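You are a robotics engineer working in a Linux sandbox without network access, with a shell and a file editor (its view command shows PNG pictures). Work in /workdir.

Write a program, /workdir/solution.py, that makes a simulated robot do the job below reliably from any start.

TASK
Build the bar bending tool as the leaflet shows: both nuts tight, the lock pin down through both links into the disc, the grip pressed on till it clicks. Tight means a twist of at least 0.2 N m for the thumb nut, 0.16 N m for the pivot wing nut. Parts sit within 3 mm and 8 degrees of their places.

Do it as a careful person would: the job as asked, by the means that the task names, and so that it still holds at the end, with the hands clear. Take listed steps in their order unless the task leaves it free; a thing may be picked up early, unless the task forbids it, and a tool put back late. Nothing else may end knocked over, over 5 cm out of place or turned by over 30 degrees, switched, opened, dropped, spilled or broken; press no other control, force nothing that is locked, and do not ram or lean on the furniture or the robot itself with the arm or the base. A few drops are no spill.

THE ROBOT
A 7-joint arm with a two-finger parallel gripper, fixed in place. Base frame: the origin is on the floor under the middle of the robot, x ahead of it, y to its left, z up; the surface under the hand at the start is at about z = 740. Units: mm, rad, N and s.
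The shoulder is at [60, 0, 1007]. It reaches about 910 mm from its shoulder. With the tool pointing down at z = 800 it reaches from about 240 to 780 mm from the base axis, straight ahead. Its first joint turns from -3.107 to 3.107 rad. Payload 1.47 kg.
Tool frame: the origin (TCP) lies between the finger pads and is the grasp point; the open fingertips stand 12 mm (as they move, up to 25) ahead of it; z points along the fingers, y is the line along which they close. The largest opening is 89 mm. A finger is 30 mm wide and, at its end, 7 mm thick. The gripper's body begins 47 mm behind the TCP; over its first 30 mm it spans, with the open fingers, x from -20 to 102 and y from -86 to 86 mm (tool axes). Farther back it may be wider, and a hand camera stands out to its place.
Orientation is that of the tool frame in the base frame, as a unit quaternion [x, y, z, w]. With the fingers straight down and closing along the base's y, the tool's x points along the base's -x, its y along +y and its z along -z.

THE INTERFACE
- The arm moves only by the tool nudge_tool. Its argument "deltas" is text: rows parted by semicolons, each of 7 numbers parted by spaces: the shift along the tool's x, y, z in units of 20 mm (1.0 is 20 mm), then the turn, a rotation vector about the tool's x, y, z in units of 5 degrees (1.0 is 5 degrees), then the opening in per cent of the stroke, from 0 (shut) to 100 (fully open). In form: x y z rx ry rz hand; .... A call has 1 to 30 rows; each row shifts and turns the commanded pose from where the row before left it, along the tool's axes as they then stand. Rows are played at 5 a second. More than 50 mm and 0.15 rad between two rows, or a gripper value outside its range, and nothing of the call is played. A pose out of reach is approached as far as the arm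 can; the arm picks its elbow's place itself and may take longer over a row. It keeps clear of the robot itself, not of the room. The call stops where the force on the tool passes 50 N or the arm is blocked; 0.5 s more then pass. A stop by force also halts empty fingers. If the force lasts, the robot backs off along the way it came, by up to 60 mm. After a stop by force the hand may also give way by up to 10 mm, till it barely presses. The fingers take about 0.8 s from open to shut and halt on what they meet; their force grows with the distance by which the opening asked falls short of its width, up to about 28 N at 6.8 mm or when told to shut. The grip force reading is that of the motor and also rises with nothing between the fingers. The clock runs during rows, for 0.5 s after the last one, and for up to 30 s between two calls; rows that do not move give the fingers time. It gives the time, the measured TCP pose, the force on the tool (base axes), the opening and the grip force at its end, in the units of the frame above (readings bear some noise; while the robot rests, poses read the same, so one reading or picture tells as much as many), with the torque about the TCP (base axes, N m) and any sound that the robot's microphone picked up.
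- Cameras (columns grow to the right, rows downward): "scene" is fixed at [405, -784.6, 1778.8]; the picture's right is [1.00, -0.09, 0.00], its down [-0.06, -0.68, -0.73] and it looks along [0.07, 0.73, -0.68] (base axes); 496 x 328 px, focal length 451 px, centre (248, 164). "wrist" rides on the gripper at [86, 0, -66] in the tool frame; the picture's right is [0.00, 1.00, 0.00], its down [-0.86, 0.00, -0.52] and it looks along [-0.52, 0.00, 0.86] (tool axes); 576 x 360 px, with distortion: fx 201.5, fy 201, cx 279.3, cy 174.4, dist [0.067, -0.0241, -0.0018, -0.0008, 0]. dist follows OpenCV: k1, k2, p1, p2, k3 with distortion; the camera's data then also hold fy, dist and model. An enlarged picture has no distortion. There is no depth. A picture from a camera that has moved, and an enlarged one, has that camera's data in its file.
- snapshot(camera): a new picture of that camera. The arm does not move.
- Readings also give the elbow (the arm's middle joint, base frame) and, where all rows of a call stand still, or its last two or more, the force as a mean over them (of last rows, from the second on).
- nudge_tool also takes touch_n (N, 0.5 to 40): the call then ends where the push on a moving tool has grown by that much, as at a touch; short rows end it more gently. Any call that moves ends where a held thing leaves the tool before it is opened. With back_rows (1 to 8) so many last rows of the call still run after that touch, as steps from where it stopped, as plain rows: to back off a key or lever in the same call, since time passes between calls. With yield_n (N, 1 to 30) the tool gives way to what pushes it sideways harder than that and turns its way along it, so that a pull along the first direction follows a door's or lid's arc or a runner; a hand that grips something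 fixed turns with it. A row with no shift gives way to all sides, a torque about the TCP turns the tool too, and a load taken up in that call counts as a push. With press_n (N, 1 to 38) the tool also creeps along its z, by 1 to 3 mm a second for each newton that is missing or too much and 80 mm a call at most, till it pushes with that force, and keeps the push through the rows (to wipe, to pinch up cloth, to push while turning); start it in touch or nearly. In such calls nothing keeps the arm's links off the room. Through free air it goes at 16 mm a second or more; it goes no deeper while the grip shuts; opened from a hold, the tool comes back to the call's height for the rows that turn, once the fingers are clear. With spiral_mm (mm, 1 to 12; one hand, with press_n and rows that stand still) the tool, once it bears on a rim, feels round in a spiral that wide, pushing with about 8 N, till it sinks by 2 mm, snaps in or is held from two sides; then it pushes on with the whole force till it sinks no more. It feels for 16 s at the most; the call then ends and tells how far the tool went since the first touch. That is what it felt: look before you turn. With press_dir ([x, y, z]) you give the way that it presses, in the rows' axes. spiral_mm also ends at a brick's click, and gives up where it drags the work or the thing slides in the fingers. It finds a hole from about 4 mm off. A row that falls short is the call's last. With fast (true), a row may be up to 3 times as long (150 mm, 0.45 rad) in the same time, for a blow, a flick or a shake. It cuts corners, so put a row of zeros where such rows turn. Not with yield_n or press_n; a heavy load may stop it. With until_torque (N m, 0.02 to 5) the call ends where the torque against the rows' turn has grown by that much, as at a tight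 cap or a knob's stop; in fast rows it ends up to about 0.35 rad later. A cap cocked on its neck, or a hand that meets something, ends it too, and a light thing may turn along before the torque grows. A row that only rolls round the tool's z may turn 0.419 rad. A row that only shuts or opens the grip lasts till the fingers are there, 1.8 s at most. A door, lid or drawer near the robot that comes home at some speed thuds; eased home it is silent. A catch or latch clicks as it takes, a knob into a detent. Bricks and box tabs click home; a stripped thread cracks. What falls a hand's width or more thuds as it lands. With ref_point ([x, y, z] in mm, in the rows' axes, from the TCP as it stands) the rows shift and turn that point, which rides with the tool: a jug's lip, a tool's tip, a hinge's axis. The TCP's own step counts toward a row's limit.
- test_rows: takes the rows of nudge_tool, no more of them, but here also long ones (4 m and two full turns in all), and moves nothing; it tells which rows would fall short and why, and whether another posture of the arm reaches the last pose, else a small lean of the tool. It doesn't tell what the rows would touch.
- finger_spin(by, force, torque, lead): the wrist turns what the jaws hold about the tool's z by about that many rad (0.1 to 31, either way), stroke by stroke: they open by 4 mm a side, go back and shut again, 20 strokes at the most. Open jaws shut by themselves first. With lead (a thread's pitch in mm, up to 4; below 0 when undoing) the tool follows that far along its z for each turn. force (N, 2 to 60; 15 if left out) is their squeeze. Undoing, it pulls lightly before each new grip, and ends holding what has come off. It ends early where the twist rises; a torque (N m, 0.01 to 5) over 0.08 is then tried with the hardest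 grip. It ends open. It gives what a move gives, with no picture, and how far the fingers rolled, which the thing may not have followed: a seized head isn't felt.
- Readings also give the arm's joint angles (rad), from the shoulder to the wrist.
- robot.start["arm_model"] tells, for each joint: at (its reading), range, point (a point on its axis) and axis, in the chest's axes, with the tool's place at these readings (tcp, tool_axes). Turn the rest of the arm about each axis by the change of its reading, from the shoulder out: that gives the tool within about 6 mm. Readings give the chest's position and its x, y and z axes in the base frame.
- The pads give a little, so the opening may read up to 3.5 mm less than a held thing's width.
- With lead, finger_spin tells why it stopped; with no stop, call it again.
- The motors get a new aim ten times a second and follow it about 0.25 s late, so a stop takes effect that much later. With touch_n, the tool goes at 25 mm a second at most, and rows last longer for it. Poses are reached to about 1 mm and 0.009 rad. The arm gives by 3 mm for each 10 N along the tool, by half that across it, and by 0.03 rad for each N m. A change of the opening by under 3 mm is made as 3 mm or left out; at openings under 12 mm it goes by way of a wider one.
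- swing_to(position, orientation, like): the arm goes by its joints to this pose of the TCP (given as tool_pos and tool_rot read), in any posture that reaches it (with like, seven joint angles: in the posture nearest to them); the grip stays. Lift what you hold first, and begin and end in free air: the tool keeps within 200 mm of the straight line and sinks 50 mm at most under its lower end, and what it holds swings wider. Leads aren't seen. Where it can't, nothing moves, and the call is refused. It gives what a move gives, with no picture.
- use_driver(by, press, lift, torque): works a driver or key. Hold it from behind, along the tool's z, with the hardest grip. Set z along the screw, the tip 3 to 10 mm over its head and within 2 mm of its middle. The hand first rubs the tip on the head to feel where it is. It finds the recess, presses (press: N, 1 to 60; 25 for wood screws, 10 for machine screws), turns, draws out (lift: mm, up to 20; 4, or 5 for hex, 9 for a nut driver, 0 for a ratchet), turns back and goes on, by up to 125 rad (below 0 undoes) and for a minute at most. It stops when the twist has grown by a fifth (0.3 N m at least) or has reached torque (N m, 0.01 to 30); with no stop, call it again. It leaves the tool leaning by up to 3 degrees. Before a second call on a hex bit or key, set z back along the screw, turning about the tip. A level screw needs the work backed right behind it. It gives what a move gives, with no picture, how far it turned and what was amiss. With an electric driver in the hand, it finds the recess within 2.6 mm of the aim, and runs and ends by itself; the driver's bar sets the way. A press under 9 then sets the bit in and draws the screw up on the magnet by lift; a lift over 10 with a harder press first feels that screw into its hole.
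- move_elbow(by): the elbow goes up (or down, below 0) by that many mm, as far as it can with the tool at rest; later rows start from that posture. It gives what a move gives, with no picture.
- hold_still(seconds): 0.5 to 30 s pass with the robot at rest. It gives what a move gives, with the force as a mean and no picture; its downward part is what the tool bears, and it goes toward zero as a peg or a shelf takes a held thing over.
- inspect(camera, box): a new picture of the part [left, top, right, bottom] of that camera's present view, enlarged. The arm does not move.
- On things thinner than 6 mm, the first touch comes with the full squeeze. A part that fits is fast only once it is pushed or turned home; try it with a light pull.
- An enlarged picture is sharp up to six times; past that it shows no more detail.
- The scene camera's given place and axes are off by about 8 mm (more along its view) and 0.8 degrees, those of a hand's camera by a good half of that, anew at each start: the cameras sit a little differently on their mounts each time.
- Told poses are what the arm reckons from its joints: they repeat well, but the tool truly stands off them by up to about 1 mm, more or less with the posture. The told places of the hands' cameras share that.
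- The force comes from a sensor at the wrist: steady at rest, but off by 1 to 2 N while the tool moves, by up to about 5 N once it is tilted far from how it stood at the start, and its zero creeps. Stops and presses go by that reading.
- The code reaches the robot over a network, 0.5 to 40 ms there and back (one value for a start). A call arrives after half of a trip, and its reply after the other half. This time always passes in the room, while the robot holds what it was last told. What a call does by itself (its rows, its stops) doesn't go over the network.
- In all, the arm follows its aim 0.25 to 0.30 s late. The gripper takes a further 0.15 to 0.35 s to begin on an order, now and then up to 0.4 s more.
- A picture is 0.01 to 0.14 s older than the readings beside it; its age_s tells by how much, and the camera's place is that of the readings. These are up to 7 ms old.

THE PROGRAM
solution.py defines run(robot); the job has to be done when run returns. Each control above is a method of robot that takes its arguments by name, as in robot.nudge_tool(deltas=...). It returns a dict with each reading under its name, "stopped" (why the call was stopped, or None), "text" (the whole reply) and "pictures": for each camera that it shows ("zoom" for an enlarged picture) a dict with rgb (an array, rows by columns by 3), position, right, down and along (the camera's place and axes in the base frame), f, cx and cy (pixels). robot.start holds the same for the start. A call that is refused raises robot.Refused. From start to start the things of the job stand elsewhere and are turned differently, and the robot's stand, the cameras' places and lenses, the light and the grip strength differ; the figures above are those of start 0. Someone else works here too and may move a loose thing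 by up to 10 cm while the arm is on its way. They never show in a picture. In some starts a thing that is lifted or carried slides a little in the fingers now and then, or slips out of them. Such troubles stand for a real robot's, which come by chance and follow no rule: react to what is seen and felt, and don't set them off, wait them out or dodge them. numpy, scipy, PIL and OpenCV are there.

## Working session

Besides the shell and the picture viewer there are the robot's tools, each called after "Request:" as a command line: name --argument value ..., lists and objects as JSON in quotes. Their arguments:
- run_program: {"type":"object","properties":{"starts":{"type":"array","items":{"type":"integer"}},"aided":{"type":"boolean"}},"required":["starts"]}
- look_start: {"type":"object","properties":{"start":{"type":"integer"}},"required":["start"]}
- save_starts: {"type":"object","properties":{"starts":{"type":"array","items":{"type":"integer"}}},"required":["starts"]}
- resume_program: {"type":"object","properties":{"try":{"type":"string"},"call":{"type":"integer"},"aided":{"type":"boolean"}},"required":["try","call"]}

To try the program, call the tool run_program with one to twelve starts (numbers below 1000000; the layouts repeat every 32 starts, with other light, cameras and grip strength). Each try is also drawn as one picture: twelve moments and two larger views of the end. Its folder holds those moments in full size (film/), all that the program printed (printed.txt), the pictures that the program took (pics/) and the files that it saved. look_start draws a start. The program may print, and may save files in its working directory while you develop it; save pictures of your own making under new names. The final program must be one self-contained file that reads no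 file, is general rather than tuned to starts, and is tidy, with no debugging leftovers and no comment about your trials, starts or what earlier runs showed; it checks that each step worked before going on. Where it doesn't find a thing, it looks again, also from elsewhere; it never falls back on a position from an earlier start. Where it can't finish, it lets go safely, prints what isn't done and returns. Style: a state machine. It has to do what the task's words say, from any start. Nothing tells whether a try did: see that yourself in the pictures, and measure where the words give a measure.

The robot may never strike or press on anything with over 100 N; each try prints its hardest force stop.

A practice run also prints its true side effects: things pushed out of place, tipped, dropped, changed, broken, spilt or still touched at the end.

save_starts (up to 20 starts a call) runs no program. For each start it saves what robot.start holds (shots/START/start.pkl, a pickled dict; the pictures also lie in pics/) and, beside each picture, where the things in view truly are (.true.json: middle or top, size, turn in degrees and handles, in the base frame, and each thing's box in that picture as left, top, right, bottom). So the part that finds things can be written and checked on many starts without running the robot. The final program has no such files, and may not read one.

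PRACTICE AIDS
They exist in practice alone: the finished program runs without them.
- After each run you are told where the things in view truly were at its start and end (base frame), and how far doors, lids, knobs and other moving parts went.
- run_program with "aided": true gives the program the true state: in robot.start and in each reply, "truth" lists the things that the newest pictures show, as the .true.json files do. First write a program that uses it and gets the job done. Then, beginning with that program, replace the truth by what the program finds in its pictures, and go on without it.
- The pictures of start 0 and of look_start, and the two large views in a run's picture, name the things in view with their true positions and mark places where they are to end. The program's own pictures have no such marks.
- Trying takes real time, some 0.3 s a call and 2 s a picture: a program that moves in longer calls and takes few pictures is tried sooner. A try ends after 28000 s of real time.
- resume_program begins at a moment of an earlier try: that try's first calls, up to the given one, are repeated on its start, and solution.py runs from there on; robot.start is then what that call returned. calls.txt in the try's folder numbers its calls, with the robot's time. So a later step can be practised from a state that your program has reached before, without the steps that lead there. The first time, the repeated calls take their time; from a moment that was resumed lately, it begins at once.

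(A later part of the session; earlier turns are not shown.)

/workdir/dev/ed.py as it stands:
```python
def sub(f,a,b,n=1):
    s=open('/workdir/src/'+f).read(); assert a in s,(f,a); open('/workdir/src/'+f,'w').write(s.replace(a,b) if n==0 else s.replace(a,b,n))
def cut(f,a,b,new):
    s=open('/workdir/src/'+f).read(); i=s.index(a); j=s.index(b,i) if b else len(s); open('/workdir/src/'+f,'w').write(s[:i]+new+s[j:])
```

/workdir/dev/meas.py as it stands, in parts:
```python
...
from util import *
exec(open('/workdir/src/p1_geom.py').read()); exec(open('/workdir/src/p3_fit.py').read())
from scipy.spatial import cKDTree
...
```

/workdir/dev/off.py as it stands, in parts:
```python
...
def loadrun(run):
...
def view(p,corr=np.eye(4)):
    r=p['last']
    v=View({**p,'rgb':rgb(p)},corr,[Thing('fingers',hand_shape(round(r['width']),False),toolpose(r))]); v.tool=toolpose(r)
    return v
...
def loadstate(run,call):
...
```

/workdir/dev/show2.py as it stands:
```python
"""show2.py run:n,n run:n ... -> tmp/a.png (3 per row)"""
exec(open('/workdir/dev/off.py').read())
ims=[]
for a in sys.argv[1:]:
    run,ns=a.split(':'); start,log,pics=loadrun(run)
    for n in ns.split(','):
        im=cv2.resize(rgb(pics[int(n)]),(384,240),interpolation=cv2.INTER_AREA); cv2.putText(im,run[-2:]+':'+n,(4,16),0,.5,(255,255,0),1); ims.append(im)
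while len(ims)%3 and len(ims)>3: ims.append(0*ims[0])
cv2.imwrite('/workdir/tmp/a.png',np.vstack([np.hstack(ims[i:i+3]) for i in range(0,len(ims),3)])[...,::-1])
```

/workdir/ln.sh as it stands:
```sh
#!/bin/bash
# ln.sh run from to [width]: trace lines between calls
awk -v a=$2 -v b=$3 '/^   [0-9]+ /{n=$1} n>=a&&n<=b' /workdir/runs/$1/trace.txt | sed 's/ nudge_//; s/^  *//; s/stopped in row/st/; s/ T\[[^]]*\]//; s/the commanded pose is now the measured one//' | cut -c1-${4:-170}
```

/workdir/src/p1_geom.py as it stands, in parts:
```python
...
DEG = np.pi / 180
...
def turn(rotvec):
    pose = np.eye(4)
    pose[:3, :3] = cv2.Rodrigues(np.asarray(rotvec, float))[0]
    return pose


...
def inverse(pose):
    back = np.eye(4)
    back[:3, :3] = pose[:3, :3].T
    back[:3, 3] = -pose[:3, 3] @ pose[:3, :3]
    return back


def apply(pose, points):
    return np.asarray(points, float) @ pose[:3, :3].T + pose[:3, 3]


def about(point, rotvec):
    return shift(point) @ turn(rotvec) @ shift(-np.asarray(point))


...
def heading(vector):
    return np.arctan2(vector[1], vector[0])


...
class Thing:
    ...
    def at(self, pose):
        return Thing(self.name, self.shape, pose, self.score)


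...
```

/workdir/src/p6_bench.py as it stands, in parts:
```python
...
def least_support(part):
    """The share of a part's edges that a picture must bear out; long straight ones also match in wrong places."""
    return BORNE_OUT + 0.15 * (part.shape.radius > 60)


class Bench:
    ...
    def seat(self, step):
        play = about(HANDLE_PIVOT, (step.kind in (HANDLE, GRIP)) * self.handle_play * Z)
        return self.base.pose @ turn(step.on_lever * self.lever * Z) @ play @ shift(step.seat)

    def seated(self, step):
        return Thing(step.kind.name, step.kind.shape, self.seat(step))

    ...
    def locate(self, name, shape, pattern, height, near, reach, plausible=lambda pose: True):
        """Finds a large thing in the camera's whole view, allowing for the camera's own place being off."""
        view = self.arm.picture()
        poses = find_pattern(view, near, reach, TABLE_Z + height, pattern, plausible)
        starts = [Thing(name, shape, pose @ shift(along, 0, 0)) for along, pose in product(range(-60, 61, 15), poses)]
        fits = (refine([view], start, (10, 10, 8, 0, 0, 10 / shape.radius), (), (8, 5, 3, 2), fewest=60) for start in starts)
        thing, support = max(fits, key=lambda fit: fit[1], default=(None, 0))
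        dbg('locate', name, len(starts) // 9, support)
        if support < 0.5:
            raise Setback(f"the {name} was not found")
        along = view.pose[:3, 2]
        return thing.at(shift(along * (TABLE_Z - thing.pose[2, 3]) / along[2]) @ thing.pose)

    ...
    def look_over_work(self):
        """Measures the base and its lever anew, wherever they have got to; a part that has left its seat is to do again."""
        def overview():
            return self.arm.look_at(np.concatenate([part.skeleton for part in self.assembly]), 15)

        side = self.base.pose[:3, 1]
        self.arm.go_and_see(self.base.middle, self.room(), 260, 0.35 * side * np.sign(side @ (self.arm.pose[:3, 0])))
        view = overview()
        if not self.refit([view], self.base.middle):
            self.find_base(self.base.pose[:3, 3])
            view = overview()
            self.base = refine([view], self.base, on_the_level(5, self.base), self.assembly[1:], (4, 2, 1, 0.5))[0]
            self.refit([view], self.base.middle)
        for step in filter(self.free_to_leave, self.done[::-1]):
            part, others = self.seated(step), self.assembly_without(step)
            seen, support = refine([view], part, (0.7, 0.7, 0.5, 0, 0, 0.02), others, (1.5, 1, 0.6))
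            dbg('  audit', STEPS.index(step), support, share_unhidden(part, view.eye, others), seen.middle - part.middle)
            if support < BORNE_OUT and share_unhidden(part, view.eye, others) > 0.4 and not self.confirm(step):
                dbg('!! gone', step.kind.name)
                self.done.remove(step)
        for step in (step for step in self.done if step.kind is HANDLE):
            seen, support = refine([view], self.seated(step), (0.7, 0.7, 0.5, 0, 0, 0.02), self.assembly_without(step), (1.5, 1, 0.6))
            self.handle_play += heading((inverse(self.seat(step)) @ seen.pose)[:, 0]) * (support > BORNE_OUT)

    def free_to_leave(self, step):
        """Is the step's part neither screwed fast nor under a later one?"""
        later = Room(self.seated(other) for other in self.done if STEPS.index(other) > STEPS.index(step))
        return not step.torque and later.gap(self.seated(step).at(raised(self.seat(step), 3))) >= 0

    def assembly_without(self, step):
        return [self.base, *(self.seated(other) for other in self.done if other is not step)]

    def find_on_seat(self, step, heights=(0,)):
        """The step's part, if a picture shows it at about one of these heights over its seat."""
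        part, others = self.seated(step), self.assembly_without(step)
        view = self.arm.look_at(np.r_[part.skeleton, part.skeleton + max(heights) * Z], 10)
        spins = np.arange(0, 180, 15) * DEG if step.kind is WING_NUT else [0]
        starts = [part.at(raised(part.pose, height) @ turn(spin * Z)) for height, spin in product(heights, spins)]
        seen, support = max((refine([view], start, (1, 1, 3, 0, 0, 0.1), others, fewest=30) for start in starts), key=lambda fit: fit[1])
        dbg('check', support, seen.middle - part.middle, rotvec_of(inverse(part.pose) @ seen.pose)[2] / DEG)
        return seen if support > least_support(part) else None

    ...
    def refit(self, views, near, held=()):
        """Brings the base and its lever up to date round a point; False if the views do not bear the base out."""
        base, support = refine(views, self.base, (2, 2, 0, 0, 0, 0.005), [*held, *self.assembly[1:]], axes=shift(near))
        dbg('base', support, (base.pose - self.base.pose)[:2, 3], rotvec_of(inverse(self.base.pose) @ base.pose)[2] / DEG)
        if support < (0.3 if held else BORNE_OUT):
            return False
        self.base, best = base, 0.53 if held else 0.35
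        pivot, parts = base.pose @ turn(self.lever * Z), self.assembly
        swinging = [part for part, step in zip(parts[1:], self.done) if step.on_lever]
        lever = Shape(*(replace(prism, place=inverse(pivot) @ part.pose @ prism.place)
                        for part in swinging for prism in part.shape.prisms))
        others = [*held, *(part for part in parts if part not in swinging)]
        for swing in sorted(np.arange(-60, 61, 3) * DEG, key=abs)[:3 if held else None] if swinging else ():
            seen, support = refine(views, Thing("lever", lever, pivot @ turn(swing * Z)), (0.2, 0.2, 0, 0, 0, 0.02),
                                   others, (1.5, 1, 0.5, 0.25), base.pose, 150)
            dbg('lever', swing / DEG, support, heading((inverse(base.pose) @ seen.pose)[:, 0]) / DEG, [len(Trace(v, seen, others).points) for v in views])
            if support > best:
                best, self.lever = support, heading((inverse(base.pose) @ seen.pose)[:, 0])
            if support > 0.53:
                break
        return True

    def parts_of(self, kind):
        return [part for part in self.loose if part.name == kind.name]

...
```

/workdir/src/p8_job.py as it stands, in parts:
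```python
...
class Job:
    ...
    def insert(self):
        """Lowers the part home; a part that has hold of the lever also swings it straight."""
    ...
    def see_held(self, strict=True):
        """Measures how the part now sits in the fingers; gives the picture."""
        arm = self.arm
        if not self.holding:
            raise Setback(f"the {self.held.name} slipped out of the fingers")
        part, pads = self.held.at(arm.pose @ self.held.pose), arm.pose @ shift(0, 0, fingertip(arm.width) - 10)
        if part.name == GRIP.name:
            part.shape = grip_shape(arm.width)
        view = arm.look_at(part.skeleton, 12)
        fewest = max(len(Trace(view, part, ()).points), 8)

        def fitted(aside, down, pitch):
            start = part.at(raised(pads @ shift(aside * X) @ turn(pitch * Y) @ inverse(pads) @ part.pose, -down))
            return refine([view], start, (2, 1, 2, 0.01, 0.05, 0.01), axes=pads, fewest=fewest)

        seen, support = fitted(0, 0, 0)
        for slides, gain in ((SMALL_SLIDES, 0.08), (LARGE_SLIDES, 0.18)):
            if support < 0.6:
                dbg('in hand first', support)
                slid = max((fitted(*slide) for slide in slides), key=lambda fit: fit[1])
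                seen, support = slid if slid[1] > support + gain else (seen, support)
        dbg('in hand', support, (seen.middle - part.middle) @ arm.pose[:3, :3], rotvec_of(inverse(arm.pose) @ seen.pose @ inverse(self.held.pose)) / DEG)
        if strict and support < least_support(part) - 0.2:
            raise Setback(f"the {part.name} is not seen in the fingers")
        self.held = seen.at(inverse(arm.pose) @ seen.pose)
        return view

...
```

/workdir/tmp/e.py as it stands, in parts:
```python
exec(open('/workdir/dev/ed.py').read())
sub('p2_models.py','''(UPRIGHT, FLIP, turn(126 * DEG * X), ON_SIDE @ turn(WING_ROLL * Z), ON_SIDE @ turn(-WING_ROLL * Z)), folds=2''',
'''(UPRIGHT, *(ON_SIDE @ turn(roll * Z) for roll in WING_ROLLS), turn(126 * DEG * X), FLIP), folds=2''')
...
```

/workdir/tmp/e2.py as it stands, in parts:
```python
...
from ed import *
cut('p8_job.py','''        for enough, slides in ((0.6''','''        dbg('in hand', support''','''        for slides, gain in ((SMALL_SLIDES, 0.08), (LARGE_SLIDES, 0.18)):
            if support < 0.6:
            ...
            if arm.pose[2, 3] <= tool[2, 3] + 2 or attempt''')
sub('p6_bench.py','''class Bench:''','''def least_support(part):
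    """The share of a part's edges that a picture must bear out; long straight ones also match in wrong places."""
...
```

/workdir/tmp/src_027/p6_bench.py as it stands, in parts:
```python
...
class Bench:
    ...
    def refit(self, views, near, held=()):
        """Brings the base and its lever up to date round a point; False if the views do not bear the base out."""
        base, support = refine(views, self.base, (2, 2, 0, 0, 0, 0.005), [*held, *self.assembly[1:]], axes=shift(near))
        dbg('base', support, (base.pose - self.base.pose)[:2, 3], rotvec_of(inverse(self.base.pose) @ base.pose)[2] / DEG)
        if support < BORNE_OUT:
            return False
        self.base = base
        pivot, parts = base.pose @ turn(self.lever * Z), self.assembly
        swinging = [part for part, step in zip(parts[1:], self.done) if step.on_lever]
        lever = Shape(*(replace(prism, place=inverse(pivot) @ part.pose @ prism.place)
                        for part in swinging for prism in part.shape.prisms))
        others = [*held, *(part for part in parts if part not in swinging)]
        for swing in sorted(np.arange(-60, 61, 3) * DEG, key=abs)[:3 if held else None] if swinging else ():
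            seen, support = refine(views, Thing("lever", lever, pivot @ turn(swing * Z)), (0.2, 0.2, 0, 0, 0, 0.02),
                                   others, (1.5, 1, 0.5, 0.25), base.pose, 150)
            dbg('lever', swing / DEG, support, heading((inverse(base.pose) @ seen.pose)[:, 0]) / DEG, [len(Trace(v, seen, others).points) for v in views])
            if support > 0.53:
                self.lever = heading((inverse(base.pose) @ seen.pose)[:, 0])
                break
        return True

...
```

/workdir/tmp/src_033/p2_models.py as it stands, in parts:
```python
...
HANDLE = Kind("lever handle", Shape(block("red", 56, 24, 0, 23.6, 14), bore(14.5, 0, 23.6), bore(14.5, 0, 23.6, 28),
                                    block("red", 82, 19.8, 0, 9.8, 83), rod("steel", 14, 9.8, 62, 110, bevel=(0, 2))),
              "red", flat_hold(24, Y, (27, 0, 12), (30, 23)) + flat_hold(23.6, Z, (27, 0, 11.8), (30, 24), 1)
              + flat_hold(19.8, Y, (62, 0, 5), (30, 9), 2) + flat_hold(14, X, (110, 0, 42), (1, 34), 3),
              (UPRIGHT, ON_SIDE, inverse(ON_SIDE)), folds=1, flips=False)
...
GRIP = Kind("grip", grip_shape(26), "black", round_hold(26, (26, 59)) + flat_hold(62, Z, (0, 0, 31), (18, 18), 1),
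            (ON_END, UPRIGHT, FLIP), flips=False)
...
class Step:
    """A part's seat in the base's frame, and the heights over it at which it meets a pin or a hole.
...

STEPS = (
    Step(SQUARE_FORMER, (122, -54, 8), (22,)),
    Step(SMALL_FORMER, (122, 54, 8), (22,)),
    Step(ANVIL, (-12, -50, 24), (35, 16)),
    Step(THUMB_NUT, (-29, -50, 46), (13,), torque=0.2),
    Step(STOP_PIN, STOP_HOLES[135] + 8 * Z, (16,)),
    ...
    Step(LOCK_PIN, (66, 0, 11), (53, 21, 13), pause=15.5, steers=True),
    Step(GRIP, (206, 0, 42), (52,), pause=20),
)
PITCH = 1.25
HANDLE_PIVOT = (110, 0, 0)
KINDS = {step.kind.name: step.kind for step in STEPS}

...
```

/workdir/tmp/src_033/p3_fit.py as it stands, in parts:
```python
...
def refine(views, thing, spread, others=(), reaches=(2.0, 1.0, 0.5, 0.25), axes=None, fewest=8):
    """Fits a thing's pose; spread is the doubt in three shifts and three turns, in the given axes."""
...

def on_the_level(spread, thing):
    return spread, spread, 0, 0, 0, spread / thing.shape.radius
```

```bash
cd /workdir; ./ln.sh 035_start79 661 680 120 | grep -v '^[0-9]'; echo; ./ln.sh 035_start79 600 617 120 | grep -v '^[0-9]'; python3 dev/show2.py 035_start79:197,198,199,200; grep -A1 "^== INSERT 19" runs/03[35]*/trace.txt | grep -c INSERT; for d in runs/03[35]*; do awk '/^== /{s=$2 $3} s=="INSERT19"&&/^insert/{n++} END{printf "%d ",n}' $d/trace.txt; done
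```

```text
base 0.68 [-0.66  0.14] -0.00
lever 0.00 0.57 -1.21 [194, 291]
== INSERT 19 grip @662
insert 0 [-0.74  0.04 30.31]
insert 1 [-0.04  0.44  0.21]
== PRESS 19 grip @667
press 20 True [-0.44 -2.2  -0.18]
== STRAIGHTEN 19 grip @671
== CHECK 19 grip @676
check 0.60 [-1.41 -0.12  0.36] -0.00
base 0.72 [-0.91 -0.38] -0.15
lever 0.00 0.50 0.08 [642]
lever -3.00 0.47 -1.11 [643]
lever 3.00 0.16 3.17 [643]
lever -6.00 0.14 -6.07 [642]
lever 6.00 0.12 6.49 [640]
lever -9.00 0.08 -8.79 [641]
lever 9.00 0.10 9.51 [624]
lever -12.00 0.09 -12.22 [642]
lever 12.00 0.11 11.95 [599]
lever -15.00 0.10 -14.51 [645]
lever 15.00 0.08 14.74 [586]
lever -18.00 0.11 -18.44 [616]
lever 18.00 0.07 17.31 [578]
lever -21.00 0.11 -21.13 [585]
lever 21.00 0.08 21.20 [569]
lever -24.00 0.12 -24.07 [553]
lever 24.00 0.09 24.18 [568]
lever -27.00 0.13 -26.51 [538]
lever 27.00 0.10 26.69 [545]
lever -30.00 0.09 -30.42 [529]
lever 30.00 0.08 30.12 [515]
lever -33.00 0.09 -32.84 [523]
lever 33.00 0.07 32.84 [489]
lever -36.00 0.08 -35.86 [510]
lever 36.00 0.07 36.43 [394]
lever -39.00 0.08 -38.81 [498]
lever 39.00 0.06 39.23 [310]
lever -42.00 0.07 -40.83 [495]
lever 42.00 0.05 42.41 [250]
lever -45.00 0.06 -45.69 [476]
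lever 45.00 0.05 45.46 [224]
lever -48.00 0.06 -47.72 [460]
lever 48.00 0.06 48.03 [207]
lever -51.00 0.05 -51.44 [435]
lever 51.00 0.08 50.95 [195]
lever -54.00 0.07 -53.84 [421]
lever 54.00 0.07 54.83 [178]
lever -57.00 0.06 -57.15 [404]
lever 57.00 0.06 56.94 [176]
lever -60.00 0.07 -60.67 [379]
lever 60.00 0.06 60.02 [193]
audit 19 0.74 1.00 [-0.27  0.17  0.06]
audit 18 0.84 0.78 [-0.98  0.99  0.15]
audit 7 0.75 0.90 [0.02 0.27 0.09]
audit 6 0.66 0.90 [-0.27 -0.    0.06]
audit 1 0.59 1.00 [-0.   -0.14 -0.06]
audit 0 0.88 1.00 [ 0.58 -0.18 -0.11]
== CHOOSE 20 @679
== FINISH 20 @679
real 2218.72 cpu 132.53 pics 202

hover 0.53 [0.09 0.53 0.  ]
in hand first 0.52
in hand first 0.52
in hand 0.52 [-0.45 -0.76 -0.1 ] [-0.04  0.49 -0.19]
== PUT_ASIDE 19 grip @604
in hand first 0.47
in hand first 0.47
in hand 0.47 [-0.03 -0.25 -0.02] [-0.04  2.8  -0.11]
== SEARCH 19 grip @610
seen [  32. -524.  753.] ['grip/0/151 0.82', 'grip/0/-29 0.69']
== CHOOSE 19 grip @613
seen [  32. -524.  753.] ['grip/0/151 0.78', 'grip/0/-29 0.62']
second 0.78
plan True 8.05 [16.94  0.   45.1 ] [-0.87  0.   -0.5 ]
== TAKE 19 grip @615
hover 0.58 [ 0.55 -0.48  0.  ]
24
1 2 2 0 5 2 1 2 15 3 3 2 2 2 2 2 2 2 2 2 2 2 3 16 
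```

View /workdir/tmp/a.png

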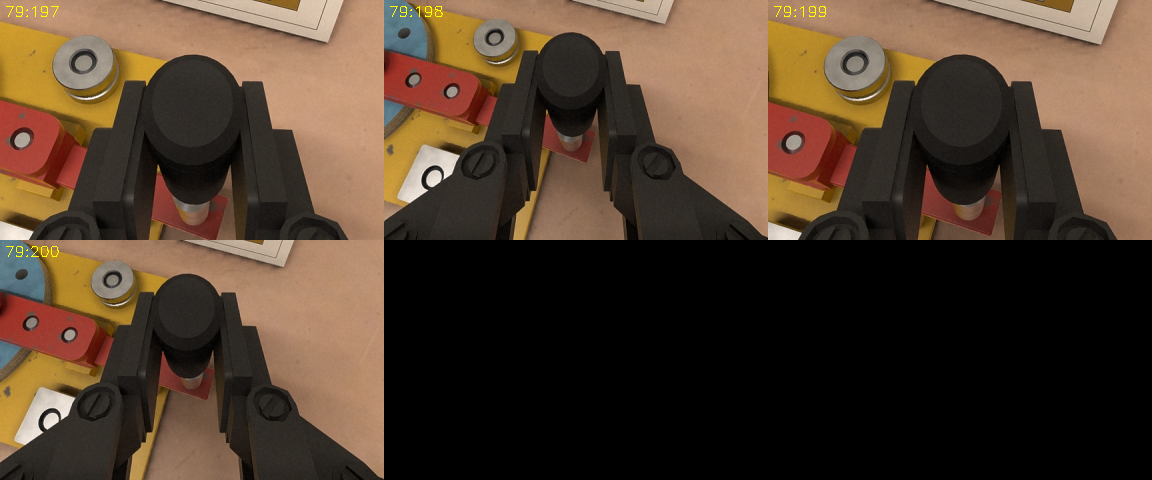

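```bash
cd /workdir && cat > tmp/g.py <<'E'
exec(open('/workdir/dev/off.py').read())
dbg=lambda *a:None
import re
for d in sorted(glob.glob('/workdir/runs/03[135]_*')):
    run=d.split('/')[-1]; L=open(d+'/trace.txt').read().split('\n')
    for i,l in enumerate(L):
        if l.startswith('== INSERT 19'):
            call=int(l.split('@')[1]); n=0
            for m in L[i+1:]:
                if m.startswith('=='): break
                if m.startswith('insert') or m.startswith('spiral'): n+=1; last=m
            j=loadstate(run,call); start,log,pics=loadrun(run); b=j.bench
            vs=[view(p,j.arm.correction) for p in [p for p in pics[1:] if p['call']<=call][-2:]]
            step=STEPS[14]; held=j.held.at(vs[0].tool@j.held.pose)
            post=b.seat(STEPS[19])[:3,3]; out=[]
            for sp,re_ in (((0.7,0.7,0.5,0,0,0.02),(1.5,1,0.6)),((1,1,0,0,0,0.03),(3,2,1,0.5))):
                seen,s=refine(vs,b.seated(step),sp,[held,*b.assembly_without(step)],re_)
                p2=apply(seen.pose@inverse(b.seat(step)),post)
                out.append('%.2f %s head %.2f'%(s,(p2-post)[:2],heading((inverse(b.seat(step))@seen.pose)[:,0])*96))
            print(run,n,last[-22:],'|',*out)
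E
python3 tmp/g.py
```

```text
031_start35 2  1 [-0.27  0.22  0.59] | 0.89 [0.06 0.11] head 0.39 0.87 [0.08 0.17] head 0.51
031_start36 5  4 [-1.24  0.58  0.36] | 0.85 [-0.62  0.05] head -0.64 0.82 [-0.66  0.07] head -0.70
031_start37 2 ert 1 [0.32 0.21 0.4 ] | 0.76 [0.19 0.16] head 0.36 0.70 [0.16 0.15] head 0.36
031_start38 2  1 [-0.7   0.37  0.24] | 0.81 [1.02 0.86] head 1.27 0.76 [1.   0.84] head 1.25
031_start41 5  4 [-0.29 -0.01  0.52] | 0.83 [-0.89 -0.29] head -0.18 0.79 [-0.94 -0.34] head -0.20
031_start42 2  1 [-0.1   0.04  0.2 ] | 0.79 [ 0.22 -0.04] head -0.05 0.73 [ 0.24 -0.02] head -0.00
031_start47 14 [  0.3   -0.44 -18.02] | 0.79 [ 2.79 -2.98] head 4.08 0.78 [ 2.95 -3.13] head 4.33
031_start48 2  1 [ 0.35 -0.08  0.6 ] | 0.80 [1.48 0.01] head 1.24 0.76 [1.48 0.01] head 1.07
031_start49 2 ert 1 [0.27 0.07 0.71] | 0.78 [ 0.38 -0.43] head 0.04 0.73 [ 0.42 -0.46] head 0.10
031_start50 2  1 [ 0.2  -0.47  0.15] | 0.85 [ 0.04 -0.01] head 0.09 0.82 [ 0.04 -0.01] head 0.11
033_start32 1  0 [-0.27  0.17 -0.29] | 0.82 [-0.38  0.16] head -0.14 0.80 [-0.61  0.31] head -0.18
033_start44 2  1 [ 0.28 -0.34  0.29] | 0.79 [ 0.34 -0.51] head 0.52 0.75 [ 0.33 -0.56] head 0.53
033_start51 2  1 [ 0.53 -0.2   0.19] | 0.89 [ 0.06 -0.31] head -0.15 0.89 [ 0.14 -0.39] head -0.13
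033_start64 5  4 [-0.76 -0.05  0.61] | 0.82 [-0.73  0.66] head -0.20 0.80 [-0.85  0.74] head -0.23
033_start66 2 ert 1 [0.09 0.04 0.3 ] | 0.79 [0.46 0.08] head 0.45 0.74 [0.49 0.06] head 0.50
033_start68 1  0 [-0.23 -0.24  0.26] | 0.85 [0.02 0.06] head 0.27 0.84 [0.04 0.09] head 0.45
033_start71 2  1 [ 0.2   0.04 -0.01] | 0.84 [ 0.02 -0.61] head -0.36 0.79 [ 0.32 -0.39] head -0.27
033_start74 18 [  1.5   -2.52 -19.08] | 0.60 [ 0.04 -0.56] head -0.44 0.52 [-0.46 -0.36] head -1.44
033_start77 3  2 [ 0.32 -0.15  0.54] | 0.75 [ 0.05 -0.22] head 0.14 0.68 [ 0.59 -0.26] head 0.93
033_start79 3  2 [ 0.03 -0.37 -0.02] | 0.69 [-1.23 -0.7 ] head -0.48 0.65 [-1.34 -0.75] head -0.47
033_start80 2  1 [-0.01 -0.26  1.32] | 0.77 [-0.01  0.01] head 0.15 0.75 [-0.01  0.02] head 0.20
035_start52 2  1 [ 0.2  -0.02  1.12] | 0.77 [0.21 0.24] head 0.13 0.73 [0.16 0.26] head 0.08
035_start65 2  1 [-0.02 -0.48  1.02] | 0.86 [-0.04 -0.27] head -0.47 0.86 [-0.02 -0.33] head -0.58
035_start67 2  1 [-0.03 -0.29  0.13] | 0.85 [0.05 0.17] head 0.22 0.83 [0.04 0.23] head 0.25
035_start69 2  1 [-0.21  0.08  1.08] | 0.82 [ 0.76 -0.07] head 0.63 0.76 [ 0.78 -0.17] head 0.58
035_start70 2  1 [-0.19 -0.19  0.45] | 0.86 [-0.58 -0.5 ] head -1.17 0.83 [-0.65 -0.56] head -1.46
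035_start72 2  1 [-0.08  0.16 -0.78] | 0.76 [-0.1   0.49] head -0.50 0.74 [-0.05  0.56] head -0.48
035_start73 2  1 [-0.21  0.25  0.28] | 0.74 [-0.   -0.24] head 0.04 0.70 [-0.02 -0.33] head 0.10
035_start75 2  1 [-0.37  0.21  0.06] | 0.90 [ 0.41 -0.02] head -0.24 0.88 [ 0.41 -0.02] head -0.22
035_start76 2  1 [-0.25 -0.3   0.93] | 0.81 [ 0.37 -0.51] head 0.09 0.77 [ 0.35 -0.57] head 0.08
035_start77 2 ert 1 [0.22 0.27 0.37] | 0.75 [ 0.68 -0.08] head 0.94 0.69 [ 0.69 -0.08] head 0.99
035_start78 3  2 [ 0.12 -0.33  1.02] | 0.86 [-0.46 -0.63] head -0.76 0.82 [-0.43 -0.71] head -0.80
035_start79 16 al [-7.53  2.19 33.78] | 0.31 [-0.96 -0.23] head 1.96 0.38 [-0.68 -0.07] head 4.12
035_start79 2  1 [-0.04  0.44  0.21] | 0.75 [-0.65 -0.71] head -0.44 0.71 [-0.7  -0.72] head -0.49
```

```bash
cd /workdir && cat > tmp/e4.py <<'E'
import sys; sys.path.insert(0,'/workdir/dev')
from ed import *
cut('p6_bench.py','''        for step in (step for step in self.done if step.kind is HANDLE):''','''
    def free_to_leave''','')
cut('p6_bench.py','''        self.base, best = base, 0.53 if held else 0.35''','''        swinging = [part''','''        self.base = base
        self.refit_lever(views, held)
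        for step in self.done:
            if step.kind is HANDLE:
                self.refit_handle(step, views, held)
        return True

    def refit_lever(self, views, held):
        """Measures how far the lever has swung round the pivot."""
        pivot, parts, best = self.base.pose @ turn(self.lever * Z), self.assembly, 0.53 if held else 0.35
''')
sub('p6_bench.py','(1.5, 1, 0.5, 0.25), base.pose, 150)','(1.5, 1, 0.5, 0.25), self.base.pose, 150)')
cut('p6_bench.py',"""            dbg('lever', swing""",'''
    def parts_of''','''            dbg('lever', swing / DEG, support, heading((inverse(self.base.pose) @ seen.pose)[:, 0]) / DEG) if support > 0.3 else 0
            if support > best:
                best, self.lever = support, heading((inverse(self.base.pose) @ seen.pose)[:, 0])
            if support > 0.53:
                break

    def refit_handle(self, step, views, held):
        """Measures the handle's play on its pins, by where its post for the grip stands."""
        handle, others = self.seated(step), [*held, *self.assembly_without(step)]
        starts = (handle.at(about(self.base.pose[:3, 3], swing * DEG * Z) @ handle.pose) for swing in (0, -1, 1, -2, 2))
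        seen, support = best_fit(refine(views, start, (0.7, 0.7, 0.5, 0, 0, 0.02), others, (1.5, 1, 0.6), fewest=60) for start in starts)
        aside = apply(inverse(handle.pose) @ seen.pose, GRIP_SEAT - step.seat)[1]
        dbg('handle', support, aside)
        if support > least_support(handle):
            self.handle_play += aside / (GRIP_SEAT - HANDLE_PIVOT)[0]
''')
sub('p2_models.py','    Step(GRIP, (206, 0, 42), (52,), pause=20),','    Step(GRIP, GRIP_SEAT, (52,), pause=20),')
sub('p2_models.py','''HANDLE_PIVOT = (110, 0, 0)
''','')
sub('p2_models.py','''STEPS = (
''','''HANDLE_PIVOT, GRIP_SEAT = np.array([(110, 0, 0), (206, 0, 42)])
STEPS = (
''')
sub('p3_fit.py','''def on_the_level''','''def best_fit(fits):
    return max(fits, key=lambda fit: fit[1], default=(None, 0))


def on_the_level''')
sub('p6_bench.py','''        fits = (refine([view], start, (10, 10, 8, 0, 0, 10 / shape.radius), (), (8, 5, 3, 2), fewest=60) for start in starts)
        thing, support = max(fits, key=lambda fit: fit[1], default=(None, 0))
''','''        spread = 10, 10, 8, 0, 0, 10 / shape.radius
        thing, support = best_fit(refine([view], start, spread, (), (8, 5, 3, 2), fewest=60) for start in starts)
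''')
sub('p6_bench.py','max((refine([view], start, (1, 1, 3, 0, 0, 0.1), others, fewest=30) for start in starts), key=lambda fit: fit[1])','best_fit(refine([view], start, (1, 1, 3, 0, 0, 0.1), others, fewest=30) for start in starts)')
sub('p8_job.py','max((fitted(*slide) for slide in slides), key=lambda fit: fit[1])','best_fit(fitted(*slide) for slide in slides)')
E
python3 tmp/e4.py; ./mk.sh; cat > tmp/g2.py <<'E'
exec(open('/workdir/dev/off.py').read())
def dbg(*a): print('%.2f/%.1f'%a[1:],end='  ')
for d in sorted(glob.glob('/workdir/runs/03[135]_*')):
    run=d.split('/')[-1]; L=open(d+'/trace.txt').read().split('\n')
    for i,l in enumerate(L):
        if l.startswith('== INSERT 19'):
            call=int(l.split('@')[1]); n=0
            j=loadstate(run,call); start,log,pics=loadrun(run); b=j.bench
            vs=[view(p,j.arm.correction) for p in [p for p in pics[1:] if p['call']<=call][-2:]]
            print(run[1:3]+run[9:],end=':'); b.refit_handle(STEPS[14],vs,[j.held.at(vs[0].tool@j.held.pose)])
E
python3 tmp/g2.py; echo; sed -n 1,150p src/p2_models.py
```

```text
3135:0.89/0.1  3136:0.45/-0.6  3137:0.76/0.2  3138:0.81/1.3  3141:0.83/-0.9  3142:0.79/0.1  3147:0.82/4.5  3148:0.44/2.0  3149:0.78/-0.0  3150:0.85/0.0  3332:0.82/-0.2  3344:0.80/1.0  3351:0.73/-0.2  3364:0.82/-0.1  3366:0.79/0.4  3368:0.85/0.0  3371:0.84/-0.9  3374:0.60/-0.4  3377:0.75/0.1  3379:0.69/-0.4  3380:0.77/-0.0  3552:0.77/0.1  3565:0.86/-0.2  3567:0.85/0.1  3569:0.82/0.5  3570:0.75/-0.6  3572:0.76/-0.4  3573:0.74/-0.0  3575:0.90/-0.4  3576:0.81/0.4  3577:0.75/0.7  3578:0.86/-0.8  3579:0.68/-9.3  3579:0.75/0.0  
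# ---------------------------------------------------------------- the kit

STOP_HOLES = {angle: 58 * level(angle * DEG) for angle in (-45, 45, 90, 135, 180)}
BASE = Shape(
    block("yellow", 275, 156, 0, 8, 52.5, bevel=(0, 1)),
    rod("blue", 150, 8, 24), bore(8.5, 8, 24, 66, bevel=(None, 0)),
    *(bore(10.5, 8, 24, x, y, (None, 0)) for x, y, _ in STOP_HOLES.values()),
    rod("steel", 14, 24, 72.5, bevel=(0, 2)), rod("steel", 7.9, 72.5, 85.5, bevel=(None, 1)),
    rod("steel", 8, 24, 59, -29, -50, (0, 1)), rod("steel", 8, 24, 40, 5, -50, (0, 1.5)),
    rod("steel", 14, 8, 30, 122, 54, (0, 2)), rod("steel", 14, 8, 30, 122, -54, (0, 2)),
    block("yellow", 20, 40, 8, 23.8, 122), block("yellow", 16, 40, 8, 31.8, 176), spacing=4)
RACK = Shape(block("black", 244, 36, 0, 18), *(bore(10.7, 4, 18, 40 * k - 100, bevel=(None, 0)) for k in range(6)), spacing=4)
LEAFLET = Shape(block("white", 420, 299, 0, 2, y=149.5, on=turn(62 * DEG * X)), block("white", 420, 186, 0, 2, y=97), spacing=8)
WALL = Shape(block("white", 3000, 100, 0, 1200, y=245))

FLIP, ON_SIDE, ON_END = turn(np.pi * X), turn(np.pi / 2 * X), turn(np.pi / 2 * Y)
UPRIGHT = np.eye(4)


@dataclass
class Hold:
    """Where the pads can meet a part from both sides, as points midway between them; they must cover over 'share' of these."""
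    points: np.ndarray
    width: float
    across: np.ndarray
    cost: float = 0.0
    share: float = 0.0


def round_hold(diameter, *stretches):
    return [Hold(np.outer(np.concatenate([np.arange(z0, z1, 0.5) for z0, z1 in stretches]), Z), diameter, Y)]


def flat_hold(width, across, centre, size, cost=0.0):
    """Two flat faces of the given size: along the first and the second of the axes that lie in them."""
    axes = [axis for axis in (X, Y, Z) if not axis @ across]
    offsets = np.array(list(product(*(np.arange(0.5 - length / 2, length / 2) for length in size))))
    return [Hold(centre + offsets @ axes, width, side * across, cost) for side in (1, -1)]


@dataclass(eq=False)
class Kind:
    """A sort of part. It looks the same 'folds' times in a turn (0: round), and upside down if 'flips'."""
    name: str
    shape: Shape
    colour: str
    holds: list
    lies: tuple = (UPRIGHT, ON_END)
    folds: int = 0
    flips: bool = True

    @cached_property
    def rests(self):
        """Its poses on a level top at z = 0, with its middle over the origin; the usual one first."""
        poses = [lie @ shift(-self.shape.middle) for lie in self.lies]
        return [raised(pose, -apply(pose, self.shape.skeleton)[:, 2].min()) for pose in poses]

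    @cached_property
    def twins(self):
        """The turns that leave it looking the same, apart from those of a round part about its axis."""
        folds = max(self.folds, 1)
        overs = [UPRIGHT] + [about(self.shape.middle * Z, np.pi * X)] * self.flips
        return [turn(2 * np.pi * k / folds * Z) @ over for k in range(folds) for over in overs]

    @property
    def height(self):
        return 2 * self.shape.middle[2]


def ring_shape(colour, diameter, height, hole, bevel=0.8):
    return Shape(rod(colour, diameter, 0, height, bevel=(bevel, bevel)), bore(hole, 0, height, bevel=(1, 1)), spacing=2)


def former_shape(diameter, flange):
    return Shape(rod("steel", diameter, 0, flange, bevel=(0.8, 0)), bore(14.6, 0, 24, bevel=(1, None)),
                 rod("steel", diameter, 24 - flange, 24, bevel=(0, 0.8)), bore(14.6, 0, 24, bevel=(None, 1)))


def grip_shape(width):
    """The grip's cross-section flattens to the width between the fingers."""
    prisms = rod("black", 25.7, 0, 52, bevel=(0.6, 0)), bore(14.6, 0, 52, bevel=(1.2, None)), rod("black", 25.7, 52, 62, bevel=(None, 2.6))
    return Shape(*(replace(prism, place=np.diag([1, min(width / 26, 1), 1, 1]) @ prism.place) for prism in prisms))


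def wing(side):
    upright = shift(0, 2.25, 0) @ ON_SIDE
    return block("steel", 19, 10.6, 0, 4.5, corner=5, on=upright @ shift(13.9 * side, 12.8, 0) @ turn(57 * side * DEG * Z))


def wing_tip_hold(roll, side):
    """A nut that lies rolled onto one wing meets one pad lower than the other."""
    points = [(0, y * np.sin(roll), z) for y in (-15, 15) for z in (14.4, 17.6)]
    return Hold(apply(turn(roll * Z), points), 42, side * level(roll), 1, 0.9)


WING_ROLLS = (0, 20 * DEG, -20 * DEG)
SQUARE_FORMER = Kind("square former", Shape(block("steel", 34, 34, 0, 24, corner=2), bore(14.7, 0, 24)), "steel",
                     flat_hold(34, Y, (0, 0, 12), (30, 24)), folds=4)
SMALL_FORMER = Kind("small former", former_shape(36, 8.8), "steel", round_hold(36, (1, 8), (16, 23)))
LARGE_FORMER = Kind("large former", former_shape(48, 8.2), "steel", round_hold(48, (1, 8), (16, 23)))
ANVIL = Kind("anvil block", Shape(block("green", 64, 24, 0, 22, corner=2), bore(8.8, 0, 22, -17), bore(8.8, 0, 22, 17)),
             "green", flat_hold(24, Y, (0, 0, 11), (30, 22)) + flat_hold(22, Z, (0, 0, 11), (24, 24), 1),
             (UPRIGHT, ON_SIDE, ON_END), folds=2)
THUMB_NUT = Kind("thumb nut", Shape(rod("brass", 14, 0, 5.7, bevel=(0, None)), bore(8.5, 0, 17, bevel=(0.5, None)),
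                                    rod("brass", 26, 5.7, 17), bore(8.5, 0, 17, bevel=(None, 0.5)), spacing=2),
                 "brass", round_hold(26, (6, 17)), (UPRIGHT, FLIP, ON_END, turn(43.5 * DEG * Y)), flips=False)
STOP_PIN = Kind("plain stop pin", Shape(rod("steel", 10, 0, 54, bevel=(1.7, 1.7)), spacing=2), "steel",
                round_hold(10, (28, 52)))
STOP_ROLLER = Kind("stop roller", ring_shape("black", 24, 26, 10.6), "black", round_hold(24, (1, 25)))
LINK = Kind("lever link", Shape(block("red", 154, 28, 0, 8, 62, corner=8), bore(14.4, 0, 8), bore(8.6, 0, 8, 66),
                                *(bore(10.4, 0, 8, x) for x in (45, 96, 124))),
            "red", [hold for x in (70, 55, 85, 40, 105, 20) for hold in flat_hold(28, Y, (x, 0, 4), (30, 8), abs(x - 65) / 15)],
            (UPRIGHT,), folds=1)
SHOULDERED_PIN = Kind("shouldered pin", Shape(rod("steel", 10, 0, 7.5, bevel=(1.65, 0)), rod("steel", 10, 31.5, 39, bevel=(0, 1.65)),
                                              rod("steel", 14, 7.5, 31.5, bevel=(0.4, 0.4)), spacing=2),
                      "steel", round_hold(14, (8, 31)))
PRESSURE_ROLLER = Kind("pressure roller", ring_shape("brass", 30, 23.5, 14.6), "brass", round_hold(30, (1, 22.5)))
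HANDLE = Kind("lever handle", Shape(block("red", 56, 24, 0, 23.6, 14), bore(14.5, 0, 23.6), bore(14.5, 0, 23.6, 28),
                                    block("red", 82, 19.8, 0, 9.8, 83), rod("steel", 14, 9.8, 62, 110, bevel=(0, 2))),
              "red", flat_hold(24, Y, (27, 0, 12), (30, 23)) + flat_hold(23.6, Z, (27, 0, 11.8), (30, 24), 1)
              + flat_hold(19.8, Y, (62, 0, 5), (30, 9), 2) + flat_hold(14, X, (110, 0, 42), (1, 34), 3),
              (UPRIGHT, ON_SIDE, inverse(ON_SIDE)), folds=1, flips=False)
WASHER = Kind("thrust washer", ring_shape("brass", 28, 8, 14.6, 0.6), "brass", round_hold(28, (1, 7.5)))
WING_NUT = Kind("wing nut", Shape(rod("steel", 17.6, 0, 12, bevel=(0.5, 0.8)), bore(8.5, 0, 12, bevel=(0.6, 0.6)),
                                  wing(1), wing(-1), spacing=2),
                "steel", flat_hold(17.6, Y, (0, 0, 6), (1, 11)) + [wing_tip_hold(roll, side) for roll in WING_ROLLS for side in (1, -1)],
                (UPRIGHT, *(ON_SIDE @ turn(roll * Z) for roll in WING_ROLLS), turn(126 * DEG * X), FLIP), folds=2, flips=False)
LOCK_PIN = Kind("lock pin", Shape(rod("steel", 8, 0, 53, bevel=(1.8, None)), rod("red", 14, 53, 58, bevel=(0, None)),
                                  rod("red", 20, 58, 72, bevel=(1.5, 2.5)), spacing=2),
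                "red", round_hold(20, (59.5, 69.5)) + flat_hold(72, Z, (0, 0, 36), (4, 4), 2),
                (turn(84.2 * DEG * Y), FLIP), flips=False)
GRIP = Kind("grip", grip_shape(26), "black", round_hold(26, (26, 59)) + flat_hold(62, Z, (0, 0, 31), (18, 18), 1),
            (ON_END, UPRIGHT, FLIP), flips=False)


@dataclass(eq=False)
class Step:
    """A part's seat in the base's frame, and the heights over it at which it meets a pin or a hole.

    It is first lowered to 'pause' over the seat; there, one that 'steers' can swing the lever."""
    kind: Kind
    seat: tuple
    entries: tuple
    torque: float = 0.0
    pause: float = 0.0
    steers: bool = False

    @property
    def on_lever(self):
        return self.kind is LINK or self.seat[1] == 0 < self.seat[0]
```

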